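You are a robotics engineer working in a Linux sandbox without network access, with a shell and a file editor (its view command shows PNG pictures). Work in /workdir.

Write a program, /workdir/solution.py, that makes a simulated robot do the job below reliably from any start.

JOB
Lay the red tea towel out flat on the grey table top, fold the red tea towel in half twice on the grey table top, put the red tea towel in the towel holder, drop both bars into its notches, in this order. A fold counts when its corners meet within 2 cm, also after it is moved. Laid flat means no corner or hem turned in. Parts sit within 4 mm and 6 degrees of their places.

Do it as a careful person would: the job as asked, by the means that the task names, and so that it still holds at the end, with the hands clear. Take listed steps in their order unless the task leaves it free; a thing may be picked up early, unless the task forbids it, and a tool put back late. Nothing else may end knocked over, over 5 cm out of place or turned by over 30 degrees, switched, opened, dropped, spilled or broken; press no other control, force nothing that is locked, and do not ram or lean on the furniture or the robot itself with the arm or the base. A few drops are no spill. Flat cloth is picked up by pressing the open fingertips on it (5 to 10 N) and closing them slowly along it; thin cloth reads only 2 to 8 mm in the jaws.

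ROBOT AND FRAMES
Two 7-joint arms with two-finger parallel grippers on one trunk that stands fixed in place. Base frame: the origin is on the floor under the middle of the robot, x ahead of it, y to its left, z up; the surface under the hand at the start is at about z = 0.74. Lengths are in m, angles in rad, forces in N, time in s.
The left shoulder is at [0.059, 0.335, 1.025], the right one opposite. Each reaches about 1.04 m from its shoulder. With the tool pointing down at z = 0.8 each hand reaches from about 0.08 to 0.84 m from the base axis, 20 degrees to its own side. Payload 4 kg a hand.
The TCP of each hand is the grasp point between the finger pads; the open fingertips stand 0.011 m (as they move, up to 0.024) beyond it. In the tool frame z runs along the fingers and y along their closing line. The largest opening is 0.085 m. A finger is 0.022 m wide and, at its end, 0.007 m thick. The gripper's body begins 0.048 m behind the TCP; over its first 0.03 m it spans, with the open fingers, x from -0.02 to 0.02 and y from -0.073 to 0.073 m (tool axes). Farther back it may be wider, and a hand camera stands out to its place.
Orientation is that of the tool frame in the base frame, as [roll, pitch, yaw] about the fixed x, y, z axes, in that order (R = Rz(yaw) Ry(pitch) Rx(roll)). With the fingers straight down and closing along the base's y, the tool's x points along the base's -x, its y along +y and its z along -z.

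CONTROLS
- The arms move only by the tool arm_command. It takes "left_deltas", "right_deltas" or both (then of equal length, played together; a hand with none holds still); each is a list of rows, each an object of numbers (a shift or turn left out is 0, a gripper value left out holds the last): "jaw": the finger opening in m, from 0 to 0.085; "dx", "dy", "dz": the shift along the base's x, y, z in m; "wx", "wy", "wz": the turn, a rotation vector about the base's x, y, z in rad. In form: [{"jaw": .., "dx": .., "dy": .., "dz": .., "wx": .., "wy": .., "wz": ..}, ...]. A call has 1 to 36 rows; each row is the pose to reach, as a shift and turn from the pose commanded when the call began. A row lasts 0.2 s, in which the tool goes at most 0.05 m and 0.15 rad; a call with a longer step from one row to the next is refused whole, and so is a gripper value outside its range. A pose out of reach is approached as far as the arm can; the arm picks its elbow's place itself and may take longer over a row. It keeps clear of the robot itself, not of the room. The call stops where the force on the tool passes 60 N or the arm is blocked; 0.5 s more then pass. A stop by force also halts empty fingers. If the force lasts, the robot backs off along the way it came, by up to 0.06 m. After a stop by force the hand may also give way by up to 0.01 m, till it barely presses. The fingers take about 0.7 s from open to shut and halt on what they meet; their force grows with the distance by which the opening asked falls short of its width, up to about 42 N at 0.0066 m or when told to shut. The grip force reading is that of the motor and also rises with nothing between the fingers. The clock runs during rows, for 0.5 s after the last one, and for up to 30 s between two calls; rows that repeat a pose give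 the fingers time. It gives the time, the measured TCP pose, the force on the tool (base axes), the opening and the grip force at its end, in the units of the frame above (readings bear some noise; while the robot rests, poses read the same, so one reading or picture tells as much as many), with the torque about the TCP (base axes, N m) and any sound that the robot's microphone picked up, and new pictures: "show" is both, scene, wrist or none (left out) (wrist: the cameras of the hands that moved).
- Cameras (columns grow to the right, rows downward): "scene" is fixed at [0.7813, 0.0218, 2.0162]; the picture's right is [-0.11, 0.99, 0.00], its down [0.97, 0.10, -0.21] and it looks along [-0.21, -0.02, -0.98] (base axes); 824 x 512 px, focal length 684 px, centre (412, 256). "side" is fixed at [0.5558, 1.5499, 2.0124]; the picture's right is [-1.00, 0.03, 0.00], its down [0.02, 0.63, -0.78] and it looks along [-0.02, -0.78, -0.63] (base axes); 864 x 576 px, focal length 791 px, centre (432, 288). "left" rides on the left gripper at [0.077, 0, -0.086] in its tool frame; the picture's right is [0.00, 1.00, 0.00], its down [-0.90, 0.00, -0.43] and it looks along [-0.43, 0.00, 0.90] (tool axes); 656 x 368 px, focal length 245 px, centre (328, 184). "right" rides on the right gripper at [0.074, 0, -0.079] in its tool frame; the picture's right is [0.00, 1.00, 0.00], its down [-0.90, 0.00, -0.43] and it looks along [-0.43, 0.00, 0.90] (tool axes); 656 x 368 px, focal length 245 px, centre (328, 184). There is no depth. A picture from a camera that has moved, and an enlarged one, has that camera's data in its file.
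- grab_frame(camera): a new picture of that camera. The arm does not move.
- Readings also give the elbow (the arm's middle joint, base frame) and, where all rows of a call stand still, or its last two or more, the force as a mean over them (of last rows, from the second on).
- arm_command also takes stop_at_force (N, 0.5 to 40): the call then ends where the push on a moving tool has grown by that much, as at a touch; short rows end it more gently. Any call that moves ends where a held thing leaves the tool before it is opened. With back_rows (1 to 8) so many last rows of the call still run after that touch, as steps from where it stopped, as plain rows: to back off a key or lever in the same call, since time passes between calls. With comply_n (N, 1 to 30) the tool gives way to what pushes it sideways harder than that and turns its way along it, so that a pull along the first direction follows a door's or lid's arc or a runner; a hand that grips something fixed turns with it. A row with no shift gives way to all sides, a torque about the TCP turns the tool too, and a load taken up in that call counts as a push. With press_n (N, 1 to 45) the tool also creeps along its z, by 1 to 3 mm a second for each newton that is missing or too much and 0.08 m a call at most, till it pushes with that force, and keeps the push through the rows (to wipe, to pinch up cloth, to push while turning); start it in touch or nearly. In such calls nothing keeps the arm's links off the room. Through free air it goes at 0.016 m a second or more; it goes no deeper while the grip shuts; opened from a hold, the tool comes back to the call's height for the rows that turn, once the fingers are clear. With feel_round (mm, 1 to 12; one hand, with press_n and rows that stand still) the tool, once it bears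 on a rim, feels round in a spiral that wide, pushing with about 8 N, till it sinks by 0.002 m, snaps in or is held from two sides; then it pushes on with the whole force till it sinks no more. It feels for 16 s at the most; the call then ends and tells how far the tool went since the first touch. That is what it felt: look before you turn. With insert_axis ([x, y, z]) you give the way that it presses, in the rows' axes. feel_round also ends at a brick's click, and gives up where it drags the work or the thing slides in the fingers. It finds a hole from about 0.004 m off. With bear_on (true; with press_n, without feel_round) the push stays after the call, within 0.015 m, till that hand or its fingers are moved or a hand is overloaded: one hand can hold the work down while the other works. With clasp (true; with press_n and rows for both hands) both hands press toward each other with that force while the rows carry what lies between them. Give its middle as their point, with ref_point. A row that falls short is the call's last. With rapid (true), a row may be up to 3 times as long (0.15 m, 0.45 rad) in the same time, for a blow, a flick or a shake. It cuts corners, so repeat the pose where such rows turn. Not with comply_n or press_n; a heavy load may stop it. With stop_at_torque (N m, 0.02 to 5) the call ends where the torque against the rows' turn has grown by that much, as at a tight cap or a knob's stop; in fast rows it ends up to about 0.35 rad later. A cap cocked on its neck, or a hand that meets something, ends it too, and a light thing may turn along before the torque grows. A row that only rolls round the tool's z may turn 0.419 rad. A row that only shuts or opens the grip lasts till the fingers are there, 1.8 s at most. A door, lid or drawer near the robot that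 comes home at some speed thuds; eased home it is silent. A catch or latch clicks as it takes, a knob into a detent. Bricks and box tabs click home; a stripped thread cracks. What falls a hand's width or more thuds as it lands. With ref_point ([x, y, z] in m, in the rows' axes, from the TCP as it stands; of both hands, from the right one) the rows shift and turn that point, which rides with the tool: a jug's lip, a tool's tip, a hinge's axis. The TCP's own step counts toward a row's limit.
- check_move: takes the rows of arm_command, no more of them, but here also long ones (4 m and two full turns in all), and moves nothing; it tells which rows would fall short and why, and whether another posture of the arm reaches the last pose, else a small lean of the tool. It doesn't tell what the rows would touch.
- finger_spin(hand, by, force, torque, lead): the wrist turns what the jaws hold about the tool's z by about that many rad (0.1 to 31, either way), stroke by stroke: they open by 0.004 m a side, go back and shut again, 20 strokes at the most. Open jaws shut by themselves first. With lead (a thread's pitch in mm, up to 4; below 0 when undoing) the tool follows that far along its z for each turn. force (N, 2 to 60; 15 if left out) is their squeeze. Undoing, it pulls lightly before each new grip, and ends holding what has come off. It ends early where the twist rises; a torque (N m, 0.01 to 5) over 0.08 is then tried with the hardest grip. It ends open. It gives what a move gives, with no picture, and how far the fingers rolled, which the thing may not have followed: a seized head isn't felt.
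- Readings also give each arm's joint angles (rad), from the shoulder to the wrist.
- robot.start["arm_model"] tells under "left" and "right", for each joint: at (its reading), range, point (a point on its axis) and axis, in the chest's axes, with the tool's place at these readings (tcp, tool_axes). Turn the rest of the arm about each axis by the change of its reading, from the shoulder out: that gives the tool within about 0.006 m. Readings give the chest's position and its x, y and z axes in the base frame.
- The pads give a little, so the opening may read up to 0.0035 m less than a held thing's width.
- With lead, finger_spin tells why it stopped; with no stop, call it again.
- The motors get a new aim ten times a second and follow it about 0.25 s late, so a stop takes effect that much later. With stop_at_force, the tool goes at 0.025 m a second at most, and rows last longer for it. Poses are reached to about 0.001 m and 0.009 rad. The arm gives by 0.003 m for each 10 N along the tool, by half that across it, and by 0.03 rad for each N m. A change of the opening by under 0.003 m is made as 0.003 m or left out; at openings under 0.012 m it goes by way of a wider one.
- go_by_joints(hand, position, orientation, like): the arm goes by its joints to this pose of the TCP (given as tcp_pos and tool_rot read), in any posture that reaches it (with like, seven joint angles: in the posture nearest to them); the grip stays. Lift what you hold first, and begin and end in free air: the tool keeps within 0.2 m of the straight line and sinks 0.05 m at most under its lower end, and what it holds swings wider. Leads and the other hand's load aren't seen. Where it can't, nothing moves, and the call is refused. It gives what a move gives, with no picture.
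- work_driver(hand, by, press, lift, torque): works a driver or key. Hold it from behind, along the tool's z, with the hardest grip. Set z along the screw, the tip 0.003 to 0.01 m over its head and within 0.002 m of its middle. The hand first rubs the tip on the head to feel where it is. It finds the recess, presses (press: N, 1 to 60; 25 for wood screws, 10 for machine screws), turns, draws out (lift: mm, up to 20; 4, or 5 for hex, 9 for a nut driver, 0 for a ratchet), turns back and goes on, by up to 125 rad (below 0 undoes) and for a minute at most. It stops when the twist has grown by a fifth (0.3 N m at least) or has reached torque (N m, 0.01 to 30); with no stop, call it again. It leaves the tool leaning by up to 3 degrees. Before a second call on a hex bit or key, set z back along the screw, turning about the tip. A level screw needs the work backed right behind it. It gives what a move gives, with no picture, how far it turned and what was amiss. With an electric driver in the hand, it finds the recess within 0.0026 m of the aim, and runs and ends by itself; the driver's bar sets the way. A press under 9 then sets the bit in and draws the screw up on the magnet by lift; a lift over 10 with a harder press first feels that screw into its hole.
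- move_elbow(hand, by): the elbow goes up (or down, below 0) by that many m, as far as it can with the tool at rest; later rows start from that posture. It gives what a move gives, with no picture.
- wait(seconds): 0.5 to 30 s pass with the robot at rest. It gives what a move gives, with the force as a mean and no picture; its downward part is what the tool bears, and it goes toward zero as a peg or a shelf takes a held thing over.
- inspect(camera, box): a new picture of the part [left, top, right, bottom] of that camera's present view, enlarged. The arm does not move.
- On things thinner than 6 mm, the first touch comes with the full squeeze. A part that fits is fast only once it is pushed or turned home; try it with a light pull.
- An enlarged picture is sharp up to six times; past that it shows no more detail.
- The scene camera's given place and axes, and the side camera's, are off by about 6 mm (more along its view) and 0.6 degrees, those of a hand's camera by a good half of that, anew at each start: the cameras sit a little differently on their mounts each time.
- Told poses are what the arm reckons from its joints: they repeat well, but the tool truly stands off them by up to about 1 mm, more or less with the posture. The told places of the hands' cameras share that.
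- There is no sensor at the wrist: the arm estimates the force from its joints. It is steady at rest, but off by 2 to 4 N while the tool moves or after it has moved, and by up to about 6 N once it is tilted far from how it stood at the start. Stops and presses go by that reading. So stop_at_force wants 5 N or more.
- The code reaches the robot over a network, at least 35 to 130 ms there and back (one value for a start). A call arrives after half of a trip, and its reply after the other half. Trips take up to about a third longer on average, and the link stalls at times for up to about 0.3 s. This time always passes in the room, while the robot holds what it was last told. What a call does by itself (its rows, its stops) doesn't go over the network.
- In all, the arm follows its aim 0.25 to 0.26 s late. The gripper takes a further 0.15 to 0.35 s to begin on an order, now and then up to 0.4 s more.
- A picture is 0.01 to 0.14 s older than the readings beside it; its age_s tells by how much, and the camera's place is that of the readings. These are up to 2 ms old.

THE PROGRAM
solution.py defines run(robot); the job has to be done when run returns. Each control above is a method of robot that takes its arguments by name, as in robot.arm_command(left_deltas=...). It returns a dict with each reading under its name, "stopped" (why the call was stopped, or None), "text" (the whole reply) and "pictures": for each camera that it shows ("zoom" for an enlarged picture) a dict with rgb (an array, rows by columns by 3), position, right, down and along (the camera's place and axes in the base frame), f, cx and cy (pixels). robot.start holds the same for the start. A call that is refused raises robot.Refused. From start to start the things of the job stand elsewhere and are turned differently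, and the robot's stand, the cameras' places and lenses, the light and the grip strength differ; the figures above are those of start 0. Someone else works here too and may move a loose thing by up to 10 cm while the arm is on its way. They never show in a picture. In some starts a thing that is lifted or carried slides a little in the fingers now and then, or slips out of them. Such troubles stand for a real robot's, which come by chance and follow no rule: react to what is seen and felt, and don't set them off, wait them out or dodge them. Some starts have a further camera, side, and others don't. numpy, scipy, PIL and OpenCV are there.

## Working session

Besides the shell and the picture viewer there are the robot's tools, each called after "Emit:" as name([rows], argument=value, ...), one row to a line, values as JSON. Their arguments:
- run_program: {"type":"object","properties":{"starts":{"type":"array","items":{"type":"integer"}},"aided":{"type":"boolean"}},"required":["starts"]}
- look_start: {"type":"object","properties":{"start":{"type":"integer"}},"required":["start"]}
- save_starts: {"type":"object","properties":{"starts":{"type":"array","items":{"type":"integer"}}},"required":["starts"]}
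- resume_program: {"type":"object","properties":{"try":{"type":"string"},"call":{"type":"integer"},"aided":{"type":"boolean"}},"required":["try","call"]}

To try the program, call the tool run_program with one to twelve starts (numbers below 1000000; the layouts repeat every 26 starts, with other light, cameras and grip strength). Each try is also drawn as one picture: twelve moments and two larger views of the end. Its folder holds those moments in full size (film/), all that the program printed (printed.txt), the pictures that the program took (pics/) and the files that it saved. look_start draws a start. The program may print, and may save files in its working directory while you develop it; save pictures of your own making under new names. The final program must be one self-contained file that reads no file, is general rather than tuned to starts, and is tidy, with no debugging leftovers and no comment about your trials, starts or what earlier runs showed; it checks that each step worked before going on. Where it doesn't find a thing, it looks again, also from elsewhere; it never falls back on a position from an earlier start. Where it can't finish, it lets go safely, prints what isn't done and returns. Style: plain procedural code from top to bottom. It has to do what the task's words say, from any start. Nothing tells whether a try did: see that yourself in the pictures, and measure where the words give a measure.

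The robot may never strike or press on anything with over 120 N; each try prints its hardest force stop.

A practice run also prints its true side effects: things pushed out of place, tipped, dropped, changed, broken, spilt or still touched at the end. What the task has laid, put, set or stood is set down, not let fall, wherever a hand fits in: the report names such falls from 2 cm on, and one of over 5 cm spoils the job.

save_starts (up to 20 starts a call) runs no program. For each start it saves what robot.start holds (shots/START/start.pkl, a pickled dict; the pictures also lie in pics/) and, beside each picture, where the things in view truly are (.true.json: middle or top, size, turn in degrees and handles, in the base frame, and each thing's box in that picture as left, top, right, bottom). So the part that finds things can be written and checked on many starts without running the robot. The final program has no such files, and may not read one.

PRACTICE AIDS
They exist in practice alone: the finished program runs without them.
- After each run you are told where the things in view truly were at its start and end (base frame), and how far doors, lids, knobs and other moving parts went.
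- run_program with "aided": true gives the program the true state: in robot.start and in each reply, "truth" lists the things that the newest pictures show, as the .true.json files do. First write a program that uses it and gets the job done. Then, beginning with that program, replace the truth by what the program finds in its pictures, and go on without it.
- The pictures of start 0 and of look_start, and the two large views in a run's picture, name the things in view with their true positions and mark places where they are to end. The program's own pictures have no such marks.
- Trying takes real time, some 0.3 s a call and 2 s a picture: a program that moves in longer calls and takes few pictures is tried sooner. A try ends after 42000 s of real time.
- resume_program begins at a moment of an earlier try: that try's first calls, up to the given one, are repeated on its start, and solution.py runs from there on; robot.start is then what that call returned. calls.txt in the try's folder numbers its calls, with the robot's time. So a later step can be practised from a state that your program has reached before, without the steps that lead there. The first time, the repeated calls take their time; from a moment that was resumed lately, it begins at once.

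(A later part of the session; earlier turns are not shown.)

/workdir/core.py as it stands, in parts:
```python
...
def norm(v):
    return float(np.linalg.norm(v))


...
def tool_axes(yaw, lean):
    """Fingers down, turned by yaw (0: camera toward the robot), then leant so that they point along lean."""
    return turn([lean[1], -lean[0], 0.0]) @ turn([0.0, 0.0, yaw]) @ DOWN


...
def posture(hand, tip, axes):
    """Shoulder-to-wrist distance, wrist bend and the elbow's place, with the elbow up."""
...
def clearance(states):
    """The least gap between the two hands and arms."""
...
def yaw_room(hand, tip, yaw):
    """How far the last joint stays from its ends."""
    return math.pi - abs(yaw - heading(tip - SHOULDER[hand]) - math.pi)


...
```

```bash
cd /workdir; cat bars.py find.py; cat tools/fake.py
```

```text
# ---------------------------------------------------------------- the bars

def box_corners(pose, size, height):
    """The corners of a level rectangle round a pose."""
    return [at(p, height) for p in placed(pose, np.array([[-1, -1], [-1, 1], [1, 1], [1, -1]]) * size / 2)]


def see_holder():
    """Measures the holder from above with the right hand's camera; gives its pose and the enlarged picture."""
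    for tries in range(5):
        guess = S["holder"]
        jaw = 0.0 if holds("right") else 0.085
        pic = look({"right": {**over("right", guess[:2], math.pi, 0.44 + 0.02 * tries, 0.22), "jaw": jaw}})["right"]
        pose = rough_holder(pic, guess[:2] - 0.35, guess[:2] + 0.35)
        if pose is not None and norm(pose[:2] - guess[:2]) < 0.025:
            pic = enlarged("right", pic, box_corners(pose, HOLDER + (0.13, 0.08), RIM))
            exact = exact_holder(pic, pose)
            keep("holder", pic["rgb"]); dump("holder", pic); log("holder", pose, exact is not None and exact.round(4).tolist(), S.get("fit"), truth_of("towel holder"))
            if exact is not None:
                S["holder"] = np.r_[exact[:3], 0.0]
                return S["holder"], pic
        elif pose is None:
            pose = rough_holder(grab("scene"), *EVERYWHERE)
        S["holder"] = guess if pose is None else pose
    raise Trouble("the holder is not found")


def notch_line(holder, side):
    """The pose of a bar that sits in the holder's left (side 1) or right (side -1) pair of notches."""
    return np.r_[holder[:2] + side * NOTCH_AT * across(along(holder[2])), holder[2], NOTCH_FLOOR - (CAP - SHAFT) / 2]


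def lies_on(bar, line):
    return norm(bar[:2] - line[:2]) < 0.05 and abs((bar[:2] - line[:2]) @ across(along(line[2]))) < 0.015 and abs(wrap(bar[2] - line[2], math.pi)) < 0.1


def is_seated(pic, line):
    bar = exact_bar(pic, line)
    log("seated?", None if bar is None else (bar - line).round(4).tolist(), S.get("fit"))
    return bar is not None and bool(np.all(np.abs(np.r_[(bar - line)[:2] @ turn([0, 0, line[2]])[:2, :2], (bar - line)[2:]]) < [0.003, 0.004, 0.025, 0.005]))


def loose_bars(holder, taken):
    """Yields rough poses of bars that are not in their notches, looking in one place after the other."""
    for offset in ((-0.2, 0.0), (0.0, 0.0), None, (-0.1, 0.25), (0.2, 0.0)):
        if offset is None:
            bars = rough_bars(grab("scene"), *EVERYWHERE)
        else:
            xy = holder[:2] + offset
            bars = rough_bars(look({"right": {**over("right", xy, math.pi, 0.4), "jaw": 0.05}})["right"], xy - 0.35, xy + 0.35)
        log("bars at", offset, [b.round(3).tolist() for b in bars])
        yield from (bar for bar in sorted(bars, key=lambda b: (b[3] < 0.03, b[0])) if not any(lies_on(bar, line) for line in taken))


def see_bar(guess):
    """Measures a bar from close above; None if it is not there."""
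    for _ in range(3):
        yaw = math.pi + wrap(guess[2] + math.pi / 2, math.pi)
        pic = look({"right": {**over("right", guess[:2], yaw, guess[3] + 0.24, 0.1), "jaw": 0.05}})["right"]
        bars = rough_bars(pic, guess[:2] - 0.28, guess[:2] + 0.28)
        bar = min(bars, key=lambda b: norm(b[:2] - guess[:2]) + 2 * abs((b[:2] - guess[:2]) @ across(along(guess[2]))), default=None)
        if bar is None:
            return None
        if norm(bar[:2] - guess[:2]) < 0.025:
            pic = enlarged("right", pic, box_corners(bar, np.array([BAR + 0.07, 0.12]), bar[3]))
            exact = exact_bar(pic, bar)
            keep("bar", pic["rgb"]); dump("bar", pic); log("bar", bar, exact is not None and exact.round(4).tolist(), S.get("fit"), truth_of("dark wooden bar"))
            if exact is not None:
                return np.r_[exact[:3], exact[3] if exact[3] > 0.006 else 0.0]
        guess = bar
    return None


def bar_grip(pose, yaw, offset, pitch, lift=0.0):
    """The hand's goal on a bar's shaft, so far from its middle and leaning along it by pitch."""
    tip = at(pose[:2] + offset * along(yaw), pose[3] + CAP / 2 + lift) + (0.008 - 0.008 * abs(pitch)) * tool_axes(yaw, pitch * along(yaw))[:, 2]
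    return {"tip": tip, "yaw": yaw, "lean": pitch * along(yaw)}


def plan_grip(bar, line, holder):
    """Yaws at the bar and at its notches, offset and pitch with which the arm reaches both and the fingers clear the prongs."""
    prongs = placed(holder, np.array([(u * HOLDER[0] / 2, v * NOTCH_AT + w) for u in (-1, 1) for v in (-1, 1) for w in (-0.02, 0.0, 0.02)]))
    plans = []
    for yaws in ((wrap(bar[2], math.pi) + i * math.pi, line[2] + j * math.pi) for i in range(3) for j in range(3)):
        for offset in np.linspace(-0.06, 0.06, 13):
            near = np.abs((prongs - bar[:2] - offset * along(yaws[0])) @ np.array([along(yaws[0]), across(along(yaws[0]))]).T)
            touches = np.any((near[:, 0] < 0.026) & (near[:, 1] < 0.054))
            for pitch in np.linspace(-0.5, 0.5, 11):
                plans.append((abs(offset) * 8 + abs(pitch) + touches + 0.05 * abs(yaws[0] - yaws[1]) + 0.1 * abs(yaws[1] - math.pi), *yaws, offset, pitch))
    for _, first, second, offset, pitch in sorted(plans):
        goals = [bar_grip(pose, yaw, offset, pitch, lift) for pose, yaw in ((bar, first), (line, second)) for lift in (0.0, 0.08)]
        spans = [posture("right", g["tip"], tool_axes(g["yaw"], g["lean"]))[:2] for g in goals]
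        if all(0.277 < s < 0.71 and b < 1.88 for s, b in spans) and all(yaw_room("right", g["tip"], g["yaw"]) > 0.3 for g in goals):
            return first, second, offset, pitch
    raise Retry("a bar is out of reach")


def lower(goal):
    """Lowers the right hand gently to its goal; gives by how much something keeps it higher."""
    move({"right": goal}, speed=0.02, stop_at_force=6)
    return tip_of("right")[2] - goal["tip"][2]


def check_bar_held():
    if not SHAFT - 0.005 < width("right") < SHAFT + 0.002:
        raise Retry("the bar is not in the hand")


def rise(height):
    move({"right": {"tip": at(S["right"]["tip"], max(height, S["right"]["tip"][2] - TOP))}})


def set_bar(bar, side):
    """Takes a bar and lowers it into a pair of notches, shifting it lengthwise if an end cap lands on the prongs."""
    line = notch_line(S["holder"], side)
    first, second, offset, pitch = plan_grip(bar, line, S["holder"])
    log("plan", first, second, offset, pitch)
    move({"right": [{**bar_grip(bar, first, offset, pitch, 0.09), "jaw": 0.026}, bar_grip(bar, first, offset, pitch, 0.025)]})
    if lower(bar_grip(bar, first, offset, pitch)) > 0.005:
        raise Retry("the fingers met something beside the bar")
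    move({"right": [{"jaw": 0.0}, {}, {}, {}]})
    check_bar_held()
    carry = CARRY - line[3]
    pic = move({"right": [bar_grip(bar, first, offset, pitch, max(0.01, CARRY - bar[3])), bar_grip(line, second, offset, pitch, carry)]},
               speed=0.12, show="wrist")["pictures"]["right"]
    check_bar_held()
    seen = rough_holder(pic, line[:2] - 0.35, line[:2] + 0.35)
    log("holder still?", None if seen is None else (seen - S["holder"]).round(3).tolist(), truth_of("dark wooden bar"))
    if seen is None or norm(seen[:2] - S["holder"][:2]) > 0.012 or abs(seen[2] - S["holder"][2]) > 0.06:
        line = notch_line(see_holder()[0], side)
        second += wrap(line[2] - second, math.pi)
    move({"right": [bar_grip(line, second, offset, pitch, carry), bar_grip(line, second, offset, pitch, 0.032)]}, speed=0.12)
    check_bar_held()
    heights = []
    for shift in (0.0, 0.003, -0.003, 0.006, -0.006, 0.01, -0.01, 0.0):
        goal = bar_grip(line, second, offset + shift, pitch)
        if heights:
            move({"right": [{"tip": S["right"]["tip"] + 0.005 * UP}, {"tip": goal["tip"] + (heights[-1] + 0.005) * UP}]})
        heights.append(lower(goal)); log("shift", shift, "high", heights[-1])
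        if heights[-1] < max(0.007, heights[0] - 0.006):
            return


def drop_bars():
    """Goes on until the pictures show a bar seated in each pair of notches."""
    for _ in range(8):
        try:
            holder, pic = see_holder()
            lines = {side: notch_line(holder, side) for side in (-1, 1)}
            bars = rough_bars(pic, holder[:2] - 0.25, holder[:2] + 0.25)
            seated = [side for side, line in lines.items() if is_seated(pic, line)]
            taken = [side for side, line in lines.items() if side in seated or any(lies_on(bar, line) for bar in bars)]
            log("seated", seated, "taken", taken)
            if len(seated) == 2:
                return
            side = next(s for s in lines if s not in (seated if len(taken) == 2 else taken))
            guesses = [lines[side]] if side in taken else loose_bars(holder, [lines[s] for s in taken])
            bar = next((b for b in map(see_bar, guesses) if b is not None), None)
            if bar is None:
                raise Retry("no loose bar is seen")
            set_bar(bar, side)
        except Retry as why:
            log("again:", str(why)[:70])
            if holds("right"):
                lower({"tip": at(S["right"]["tip"], 0.003)})
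        move({"right": [{"jaw": 0.026}, {}, {}, {}]})
        rise(0.14)
    raise Trouble("the bars are not both in their notches")
# ---------------------------------------------------------------- finding the table, the holder and the bars

def ramp(values, zero, one):
    return np.clip((values - zero) / (one - zero), 0.0, 1.0)


def looks_like(rgb, shown):
    """How much each place looks like the table, the holder's pale wood and a bar's dark wood, from 0 to 1."""
    red, yellow, light = tints(rgb, shown)
    return {"table": ramp(np.hypot(red, yellow), 0.13, 0.07) * ramp(np.abs(light), 0.7, 0.45),
            "holder": ramp(yellow, 0.08, 0.42) * ramp(red, 0.8, 0.6),
            "bar": ramp(red, 0.1, 0.3) * ramp(red, 0.95, 0.75) * ramp(light, -0.05, -0.3) * ramp(yellow - 0.5 * red, 0.25, 0.15)}


def table_edge(pics, low, high, axis, sign):
    """Where between low and high the grey top begins (sign 1) or ends (sign -1) along x (axis 0) or y (axis 1); None if not seen."""
    cell, steps, seen = 0.002, 0.0, 0.0
    for pic in pics:
        rgb, shown = from_above(pic, low, high, 0.0, cell)
        if shown.sum() > 500:
            rgb = cv2.blur(rgb, (7, 1) if axis == 0 else (1, 7))
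            grey, plain = looks_like(rgb, shown)["table"] > 0.3, tints(rgb, shown)[0] < 0.4
            tone, grey, plain, shown = (np.moveaxis(a, axis, 0)[::-sign] for a in (np.log(rgb + 6.0), grey, plain, shown))
            shown = ndimage.binary_erosion(shown[:-4] & shown[4:], np.ones((1, 9)))
            change = np.minimum(np.linalg.norm(tone[4:] - tone[:-4], axis=2), 0.15)
            steps, seen = steps + (change * (shown & grey[:-4] & plain[4:])).sum(1), seen + shown.sum(1)
    rows = np.arange(low[axis], high[axis], cell)[::-sign][2:-2]
    step = steps / np.maximum(seen, 100) * np.ones(len(rows))
    sharp = np.flatnonzero(step > max(0.05, 0.7 * step.max()))
    return float(np.mean(rows[sharp[sharp < sharp[0] + 5]])) if len(sharp) else None


def best_match(pic, kind, low, high, height, shape, ring, angles):
    """Candidates (score, x, y, angle), the best first, for a filled rectangle of that kind with a clear ring round it."""
    cell = 0.004
    rgb, shown = from_above(pic, low, high, height, cell)
    likeness = looks_like(cv2.GaussianBlur(rgb, (0, 0), 0.5), shown)[kind].astype(np.float32)
    field = np.where(shown, likeness - 0.5, 0.0).astype(np.float32)
    reach = np.arange(-(k := int(norm(shape) / 2 / cell) + 8), k + 1) * cell
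    x, y = np.meshgrid(reach, reach, indexing="ij")
    scores = []
    for angle in angles:
        out = np.maximum(np.abs(x * math.cos(angle) + y * math.sin(angle)) - shape[0] / 2, np.abs(y * math.cos(angle) - x * math.sin(angle)) - shape[1] / 2)
        inside, outside = (out < 0) & (out > -0.012), (out > 0.004) & (out < 0.004 + ring)
        scores.append(cv2.filter2D(field, -1, (inside / inside.sum() - outside / outside.sum()).astype(np.float32), borderType=cv2.BORDER_CONSTANT))
    score, turned = np.max(scores, 0), np.argmax(scores, 0)
    peaks = np.argwhere((score == ndimage.maximum_filter(score, 7)) & (score > 0.3))
    return sorted(((score[i, j], low[0] + i * cell, low[1] + j * cell, angles[turned[i, j]]) for i, j in peaks), reverse=True)


def placed(pose, points):
    """Points given in a thing's own axes, in the base frame."""
    return pose[:2] + np.outer(points[:, 0], along(pose[2])) + np.outer(points[:, 1], across(along(pose[2])))


def fit_edges(pic, kind, pose, model):
    """Refines a pose (x, y, angle, height of the foot) by edge points (u, v, top, bottom, outward u, outward v); None if they don't fit."""
    pose, model, eye = np.array(pose, float), np.array(model, float), np.array(pic["position"])
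    rgb, shown = from_above(pic, pose[:2] - 0.3, pose[:2] + 0.3, 0.0, 0.004)
    for reach in (0.021, 0.006, 0.003):
        steps = np.arange(-reach - 0.003, reach + 0.0031, 0.00025)
        points, normals = placed(pose, model), placed(np.r_[0.0, 0.0, pose[2]], model[:, 4:])
        z = TOP + np.where(np.sum((eye[:2] - points) * normals, 1) < 0, model[:, 2], model[:, 3])
        xy = points[:, None] + steps[:, None] * normals[:, None]
        colours, free = sample(pic, np.dstack([xy, np.broadcast_to(z[:, None] + pose[3], xy.shape[:2])]))
        like = looks_like(np.vstack([colours.reshape(-1, 3), rgb[shown]]), np.r_[np.zeros(free.size, bool), np.ones(shown.sum(), bool)])
        like = like[kind][:free.size].reshape(free.shape)
        slope = np.abs(ndimage.gaussian_filter1d(colours[..., 0] - colours[..., 2], 3, axis=1, order=1, mode="nearest"))
        edge = (slope / (np.median(slope.max(1)) + 1e-6))[:, 12:-12] * ramp(like[:, :-24] - like[:, 24:], 0.1, 0.4)
        edge *= free[:, :-24] & free[:, 24:]
        good = edge.max(1) > 0.35
        if min(np.sum(good & (model[:, 4:] @ side > 0.5)) for side in ((1, 0), (-1, 0), (0, 1), (0, -1))) < 3:
            return None
        rays = ((points + steps[12:-12][edge.argmax(1)][:, None] * normals - eye[:2]) / (eye[2] - z - pose[3])[:, None])[good]

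        def misfit(p):
            return np.sum((eye[:2] + rays * (eye[2] - z[good] - p[3])[:, None] - placed(p, model[good])) * normals[good], 1)

        fit = optimize.least_squares(misfit, pose, loss="soft_l1" if reach > 0.01 else "cauchy", f_scale=0.0006)
        pose = fit.x
    S["fit"] = (kind, int(good.sum()), len(good), round(float(np.median(np.abs(fit.fun))), 5))
    return pose if np.median(np.abs(fit.fun)) < 0.0012 and good.mean() > 0.35 else None


def rough_holder(pic, low, high):
    """The holder's pose (x, y, angle of its short sides, 0), or None."""
    found = best_match(pic, "holder", low, high, RIM, HOLDER, 0.016, np.radians(np.arange(-45, 46, 3)))
    return np.r_[found[0][1:], 0.0] if found else None


def exact_holder(pic, pose):
    clear = [v for v in np.linspace(-0.156, 0.156, 53) if abs(abs(v) - NOTCH_AT - 0.003) > 0.032]
    model = [(s * HOLDER[0] / 2, v, RIM, 0.0, s, 0) for s in (-1, 1) for v in clear]
    model += [(u, s * HOLDER[1] / 2, RIM, 0.0, 0, s) for s in (-1, 1) for u in np.linspace(-0.11, 0.11, 25)]
    return fit_edges(pic, "holder", pose, model)


def rough_bars(pic, low, high):
    """The poses (x, y, angle, height of the foot) of the bars that the picture shows, the plainest first."""
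    found, bars = [], []
    for foot in (0.0, 0.02, NOTCH_FLOOR - 0.004, 0.055):
        matches = best_match(pic, "bar", low, high, foot + CAP / 2, (BAR, SHAFT), 0.008, np.radians(np.arange(-88, 91, 2)))
        found += [(*match, foot) for match in matches]
    for score, *pose in sorted(found, reverse=True):
        if score > 0.42 and all(abs((pose[:2] - b[:2]) @ across(along(b[2]))) > 0.025 or abs(wrap(pose[2] - b[2], math.pi)) > 0.4 for b in bars):
            bars.append(np.array(pose))
    return bars[:2]


def exact_bar(pic, pose):
    model = [(u, s * SHAFT / 2, (CAP + SHAFT) / 2, (CAP - SHAFT) / 2, 0, s) for s in (-1, 1) for u in np.linspace(-0.105, 0.105, 12)]
    model += [(s * BAR / 2, v, CAP - 0.001, 0.001, s, 0) for s in (-1, 1) for v in np.linspace(-0.007, 0.007, 10)]
    return fit_edges(pic, "bar", pose, model)
# kinematic dry run of the fold / carry / look motions for all table places
import pickle,sys
for f in ('core','find','cloth','fold','bars','main','dev'): exec(open(f'/workdir/{f}.py').read())
L=[]
def log(*a): L.append(a)
def st(*a): pass
def gaps(): return ''
P.update(carry=0.07,gap2=0.06,in2=0.028,inset=np.array([.03,.03]),depth=np.array([.03,.03]),cdepth=.03)
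def close_look(aims):
    look({h: {**over(h, t["point"] + 0.02 * t["inward"], yaw, 0.225, 0.24), "jaw": 0.07} for h, (t, yaw) in aims.items()}); return {h:t for h,(t,y) in aims.items()}
class Fake:
    def __init__(s):
        s.p={'left':np.array([.43,.2,1.1]),'right':np.array([.43,-.3,1.1])}; s.r={h:tool_axes(math.pi,(0,0)) for h in HANDS}; s.t=0; s.stat={}
    def rep(s):
        d={'stopped':None,'text':'','time_s':s.t,'pictures':{h:{'position':np.zeros(3),'right':UP,'down':UP,'along':UP} for h in HANDS}}
        for h in HANDS: d.update({h+'_tcp_pos':s.p[h],h+'_tool_rot':Rotation.from_matrix(s.r[h]).as_euler('xyz'),h+'_width':0.003,h+'_joint angles':[0]*7})
        return d
    def arm_command(s,**k):
        for h in HANDS:
            if h+'_deltas' in k:
                prev=np.zeros(6)
                for row in k[h+'_deltas']:
                    v=np.array([row[x] for x in ('dx','dy','dz','wx','wy','wz')])
                    assert norm(v[:3]-prev[:3])<=0.05 and norm(turn_vector(turn(v[3:])@turn(prev[3:]).T))<=0.15,(v,prev); prev=v
                s.p[h]=s.p[h]+v[:3]; s.r[h]=turn(v[3:])@s.r[h]; n=len(k[h+'_deltas'])
        s.t+=0.2*n+0.5
        return s.rep()
_play=play
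def play(paths,**o):
    st_=S['robot'].stat
    for i in range(len(next(iter(paths.values())))):
        z={h:paths[h][i] if h in paths else S[h] for h in HANDS}
        st_['gap']=min(st_.get('gap',9),clearance(z))
        for h in HANDS:
            sp,b,_=posture(h,z[h]['tip'],tool_axes(z[h]['yaw'],z[h]['lean']))
            st_['room']=min(st_.get('room',9),yaw_room(h,z[h]['tip'],z[h]['yaw'])); st_['lean']=max(st_.get('lean',0),norm(z[h]['lean'])); st_['span']=max(st_.get('span',0),sp); st_['bend']=max(st_.get('bend',0),b)
    return _play(paths,**o)
def stage(name,fn):
    S['robot'].stat={}; r=None
    try: r=fn(); err=''
    except Retry as e: err='!!'+str(e)
    x=S['robot'].stat; print(f" {name}:g{x.get('gap',0)*1000:.0f} r{x.get('room',0):.1f} l{x.get('lean',0):.1f}{' S%.3f'%x['span'] if x.get('span',0)>0.72 else ''}{err}",end=''); return r
if __name__=='__main__':
  for tb in [(.578,.026),(.678,-.424),(.578,-.374),(.678,.026),(.778,.026),(.578,-.174),(.728,-.324),(.728,-.024),(.678,-.074),(.578,-.274),(.778,-.224),(.628,-.224),(.778,-.124)]:
    for h in HANDS: S.pop(h,None)
    S['robot']=Fake(); note(S['robot'].rep())
    for h in HANDS: S[h]={'yaw':math.pi,'jaw':0.085}; read_hand(h)
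    set_table(tb); S['holder']=np.array([tb[0]-.06,tb[1]-.3,0,0]); T=S['table']; print(tb,end='')
    stage('sv',survey_pictures); m=np.array([T['front']+SHORT/2,T['middle']])
    stage('cal',lambda:[look({h: over(h, m+[0,SIDE[h]*.16], side_yaw(h) + SIDE[h] * by, height, 0.2) for h in HANDS}) for by, height in ((0.0, 0.26), (math.pi / 2, 0.3), (math.pi, 0.26), (math.pi, 0.44), (math.pi / 2, 0.44))]+[survey_pictures(),look({h: over(h, m+[0,SIDE[h]*.2], side_yaw(h), 0.27, 0.2) for h in HANDS})])
    ends=[dict(point=np.array([T['front']+.02,T['middle']+k*.245]),inward=unit([1,-k]),clean=True) for k in (1,-1)]
    stage('hem',lambda:lay_from_hem(ends,0.0))
    def drop(hs):
        move(pair(T['near']+.08,.39,.38,yaw=math.pi,lean=(0,0),jaw=0.0))
        for h in hs: S[h]['jaw']=0.04
        put_down()
    stage('pd',lambda:[drop(x) for x in ([],['left'],['right'])])
    stage('tip',lambda:[take_tip('left',ends[0]),let_go()])
    stage('f1',lambda:first_fold(dict(middle=m,way=np.array([0,1.]),length=LONG,breadth=SHORT)))
    m=np.array([T['front']+SHORT/4,T['middle']]); look({h: over(h, m+[0,SIDE[h]*.2], side_yaw(h), 0.27, 0.2) for h in HANDS})
    g=stage('f2',lambda:second_fold(dict(middle=m,way=np.array([0,1.]),length=LONG,breadth=SHORT/2)))
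    print(*[[''.join(str(int(round(v*10))) for v in r) for r in a[1]] for a in L if a[0]=='leans'][-1:],end='')
    if g:
        stage('lk',lambda:[look({'right':over('right',S['holder'][:2],math.pi,.44,.22)}),look({"right": over("right", g[0], heading(g[1]) + 1.5 * math.pi, 0.32, 0.2)})])
        stage('in',lambda:into_holder(dict(middle=g[0],way=g[1],length=LONG/2,breadth=SHORT/2)))
        end=S['holder'][:2]-[0,.09]; p=trail(g[0]+g[1]*.085,heading(g[1]),end,-math.pi/2); ax=np.array([xy-0.17*along(c) for xy,c in p])
        print(' wall off',np.round(np.interp(0,-(ax[:,1]-S['holder'][1]-.166),ax[:,0]-end[0]),3),'max',np.round(max(xy[0] for xy,c in p)-end[0],3),'end',np.round(p[-1][0]-end,3),round(math.degrees(p[-1][1])),end='')
    print()
```

```bash
cd /workdir; cat > /tmp/c1.py <<'E'
for f in ('core',): exec(open(f'/workdir/{f}.py').read())
def who(states):
    balls=[]
    for hand in HANDS:
        tip, axes = states[hand]["tip"], tool_axes(states[hand]["yaw"], states[hand]["lean"])
        elbow = posture(hand, tip, axes)[2]
        arm = np.vstack([np.linspace(tip - WRIST_TO_TIP * axes[:, 2], elbow, 7), np.linspace(elbow, SHOULDER[hand], 8)])
        balls.append((np.vstack([tip + HAND_BALLS[:, :3] @ axes.T, arm]), np.r_[HAND_BALLS[:, 3], [0.048] * len(arm)]))
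    (p, r), (q, s) = balls
    d=np.linalg.norm(p[:, None] - q, axis=2) - r[:, None] - s
    i,j=np.unravel_index(d.argmin(),d.shape); return round(d.min()*1000),int(i),int(j)
for outer in HANDS:
  inner=OTHER[outer]
  for y in (.2,.1,0,-.1,-.2):
    print(outer,y,end=': ')
    for h in (0,.15,.27):
      for a,b in ((.15,.2),(0,.35),(.25,.25)):
        z={outer:dict(tip=at([.53,y],h),yaw=math.pi,lean=np.array([-a,0])),inner:dict(tip=at([.39,y],h),yaw=0,lean=np.array([b,0]))}
        sp=[posture(k,z[k]['tip'],tool_axes(z[k]['yaw'],z[k]['lean'])) for k in (outer,inner)]
        print(who(z)[0],'S' if max(s[0] for s in sp)>.712 else '','B' if max(s[1] for s in sp)>1.9 else '',end=' ')
      print('|',end=' ')
    print(who(z))
E
python3 /tmp/c1.py; grep -h "off " runs/028_start*/log.txt | cut -c1-500 | head
```

```text
left 0.2: 40   41   54   | 34   41   11   | -22   4   -18   | (-18, 18, 12)
left 0.1: 40   41   60   | 40   41   50   | 13   29   24   | (24, 17, 12)
left 0: 40   41   60   | 40   41   60   | 40   41   57 S B | (57, 17, 7)
left -0.1: 40   41   60   | 40   41   60 S  | 40 S B 41 S  60 S B | (60, 11, 11)
left -0.2: 40 S  41 S  60 S  | 40 S B 41 S  60 S B | 40 S B 41 S B 60 S B | (60, 11, 11)
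right 0.2: 40 S  41 S  60 S  | 40 S B 41 S  60 S B | 40 S B 41 S B 60 S B | (60, 11, 11)
right 0.1: 40   41   60   | 40   41   60 S  | 40 S B 41 S  60 S B | (60, 11, 11)
right 0: 40   41   60   | 40   41   60   | 40   41   57 S B | (57, 7, 17)
right -0.1: 40   41   60   | 40   41   50   | 13   29   24   | (24, 12, 17)
right -0.2: 40   41   54   | 34   41   11   | -22   4   -18   | (-18, 12, 18)
   off left 0.0219 stopped in row 10 (right hand): the force on the tool change []
   off right 0.0203 stopped in row 10 (right hand): the force on the tool change []
   off left 0.1893  ['left hand out of reach, approached as far as the arm can: row 7 (row 7: the arm would meet the other arm; short by 0.022 m and 0.052 rad)']
   off right 0.1545  ['left hand out of reach, approached as far as the arm can: row 7 (row 7: the arm would meet the other arm; short by 0.022 m and 0.052 rad)']
   off left 0.0007 stopped in row 20 (left hand): the held thing left the tool; []
   off right 0.001 stopped in row 20 (left hand): the held thing left the tool; []
   off left 0.0835 stopped in row 5 (left hand): the force on the tool changed  []
   off right 0.0846 stopped in row 5 (left hand): the force on the tool changed  []
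   off left 0.0776 stopped in row 7 (right hand): the force on the tool changed []
   off right 0.0778 stopped in row 7 (right hand): the force on the tool changed []
```

```bash
cd /workdir; cp fold.py tools/fold_028.py; cp cloth.py tools/cloth_028.py; cat > /tmp/c2.py <<'E'
for f in ('core',): exec(open(f'/workdir/{f}.py').read())
import time
def poised(points,yaws,offsets,last):
    def goal(point,leans): return {h:{"tip":point+offsets[h],"yaw":yaws[h],"lean":lean,"jaw":0.0} for h,lean in zip(HANDS,leans.reshape(2,2))}
    def cost(leans,point):
        states=goal(point,leans); strain=max(0,.04-clearance(states))
        for h,s in states.items():
            span,bend,_=posture(h,s["tip"],tool_axes(s["yaw"],s["lean"])); strain+=max(0,span-.70)+max(0,.285-span)+.2*max(0,bend-1.85)
        return leans@leans+(leans-last)@(leans-last)+2000*strain**2
    out=[]
    for p in points:
        last=optimize.minimize(cost,last,args=(p,),method='Powell',options=dict(xtol=.01,ftol=.01)).x; out.append(goal(p,last))
    return out
for tb in [(.578,.026),(.678,-.424),(.578,-.374),(.678,.026),(.778,.026),(.578,-.174),(.728,-.324),(.728,-.024),(.678,-.074),(.578,-.274),(.778,-.224),(.778,-.424)]:
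    near=tb[0]-.345; y0=tb[1]+.183; front=max(near+.035,.37); yp=np.clip(0,y0-.04,y0+.04)
    outer='left' if y0>-.03 else 'right'; inner=OTHER[outer]
    yaws={outer:math.pi,inner:2*math.pi if inner=='right' else 0}; off={outer:np.array([.07,0,0]),inner:np.array([-.07,0,0])}
    x=front+.085; xl=max(x,min(near+.25,.6)); ye=np.clip(-.1,y0-.23,y0-.03)
    pts=[at([x,yp],0),at([x,yp],.13),at([x,yp],.27),at([x,ye+.32],.27),at([(2*x+xl)/3,ye+.21],.18),at([(x+2*xl)/3,ye+.1],.09),at([xl,ye],.01)]
    l={outer:[-.15,0],inner:[.2,0]}; t=time.time()
    g=poised(pts,yaws,off,np.r_[l['left'],l['right']])
    print(tb,outer,round(xl-near-.285,2),round(time.time()-t,1),'gap',[int(clearance(s)*1000) for s in g],'room',round(min(yaw_room(h,s[h]['tip'],s[h]['yaw']) for s in g for h in HANDS),2))
    for h in (outer,inner): print('     ',' '.join('%5.2f,%5.2f'%tuple(s[h]['lean']) for s in g))
E
python3 /tmp/c2.py
```

```text
(0.578, 0.026) left -0.03 0.3 gap [39, 39, 39, 39, 39, 39, 39] room 0.72
      -0.15, 0.00 -0.15,-0.00 -0.14,-0.06 -0.10,-0.17 -0.14,-0.13 -0.16,-0.09 -0.17,-0.06
       0.20, 0.00  0.19,-0.00  0.18, 0.14  0.13, 0.24  0.15, 0.16  0.16, 0.11  0.17, 0.07
(0.678, -0.424) right -0.03 0.3 gap [39, 39, 39, 39, 39, 39, 39] room 0.72
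      -0.16,-0.00 -0.17, 0.00 -0.13, 0.11 -0.15, 0.08 -0.16, 0.05 -0.16, 0.05 -0.14, 0.04
       0.18,-0.00  0.18,-0.00  0.17,-0.15  0.18,-0.09  0.18,-0.06  0.18,-0.06  0.20,-0.07
(0.578, -0.374) right -0.03 0.2 gap [39, 39, 38, 38, 41, 39, 39] room 0.62
      -0.15, 0.00 -0.15, 0.00 -0.14, 0.06 -0.04, 0.09 -0.07, 0.04 -0.11, 0.03 -0.12, 0.02
       0.19,-0.00  0.19,-0.00  0.17,-0.12  0.27,-0.10  0.28,-0.08  0.23,-0.05  0.22,-0.03
(0.678, 0.026) left -0.03 0.3 gap [39, 39, 39, 39, 39, 39, 38] room 0.6
      -0.15, 0.00 -0.15,-0.00 -0.14,-0.06 -0.10,-0.17 -0.14,-0.12 -0.16,-0.07 -0.08,-0.11
       0.20, 0.00  0.19,-0.00  0.18, 0.14  0.13, 0.24  0.14, 0.18  0.16, 0.13  0.23, 0.10
(0.778, 0.026) left -0.12 0.5 gap [39, 39, 39, 42, 39, 39, 39] room 0.59
      -0.15, 0.00 -0.12,-0.08 -0.13,-0.17 -0.06,-0.08 -0.13,-0.07 -0.16,-0.07 -0.07,-0.18
       0.20, 0.00  0.20, 0.10  0.16, 0.12  0.18, 0.34  0.13, 0.26  0.14, 0.17  0.20, 0.14
(0.578, -0.174) left -0.03 0.3 gap [39, 39, 39, 39, 39, 39, 38] room 0.58
      -0.14, 0.00 -0.15, 0.00 -0.15,-0.00 -0.07,-0.09 -0.11,-0.07 -0.13,-0.05 -0.13,-0.04
       0.20, 0.00  0.20,-0.00  0.20,-0.00  0.28, 0.15  0.21, 0.10  0.20, 0.07  0.20, 0.04
(0.728, -0.324) right -0.07 0.3 gap [39, 38, 39, 39, 39, 39, 39] room 0.46
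      -0.15,-0.00 -0.12, 0.00 -0.13, 0.07 -0.01, 0.35 -0.04, 0.25 -0.08, 0.13 -0.12, 0.08
       0.19,-0.00  0.22,-0.01  0.20,-0.08  0.21,-0.05  0.24,-0.06  0.24,-0.05  0.21,-0.05
(0.728, -0.024) left -0.07 0.3 gap [39, 39, 40, 39, 38, 39, 40] room 0.51
      -0.15, 0.00 -0.15,-0.03 -0.14,-0.10 -0.08,-0.25 -0.10,-0.17 -0.12,-0.10 -0.03,-0.25
       0.20, 0.00  0.19, 0.03  0.18, 0.09  0.14, 0.15  0.19, 0.11  0.20, 0.08  0.20, 0.15
(0.678, -0.074) left -0.03 0.3 gap [39, 39, 39, 39, 39, 39, 38] room 0.48
      -0.15, 0.00 -0.15,-0.00 -0.11,-0.04 -0.11,-0.08 -0.15,-0.06 -0.16,-0.05 -0.02,-0.23
       0.20, 0.00  0.20,-0.00  0.23, 0.03  0.18, 0.19  0.17, 0.12  0.18, 0.08  0.23, 0.11
(0.578, -0.274) right -0.03 0.3 gap [39, 39, 39, 38, 39, 39, 39] room 0.39
      -0.15, 0.00 -0.15, 0.00 -0.15, 0.02  0.00, 0.32 -0.06, 0.19 -0.09, 0.11 -0.12, 0.07
       0.20, 0.00  0.19, 0.00  0.19,-0.03  0.20,-0.11  0.22,-0.12  0.23,-0.08  0.21,-0.05
(0.778, -0.224) right -0.12 0.4 gap [39, 39, 37, 39, 39, 40, 39] room 0.26
      -0.16,-0.00 -0.09, 0.02  0.01, 0.16  0.22, 0.44  0.06, 0.26 -0.03, 0.13 -0.09, 0.10
       0.19, 0.00  0.25,-0.04  0.28,-0.11  0.27,-0.11  0.28,-0.13  0.27,-0.13  0.24,-0.07
(0.778, -0.424) right -0.12 0.4 gap [39, 39, 38, 39, 39, 39, 39] room 0.59
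      -0.15, 0.00 -0.11, 0.06 -0.13, 0.11 -0.04, 0.35 -0.07, 0.24 -0.09, 0.17 -0.09, 0.11
       0.19, 0.00  0.21,-0.13  0.15,-0.19  0.14,-0.11  0.19,-0.09  0.21,-0.09  0.23,-0.09
```

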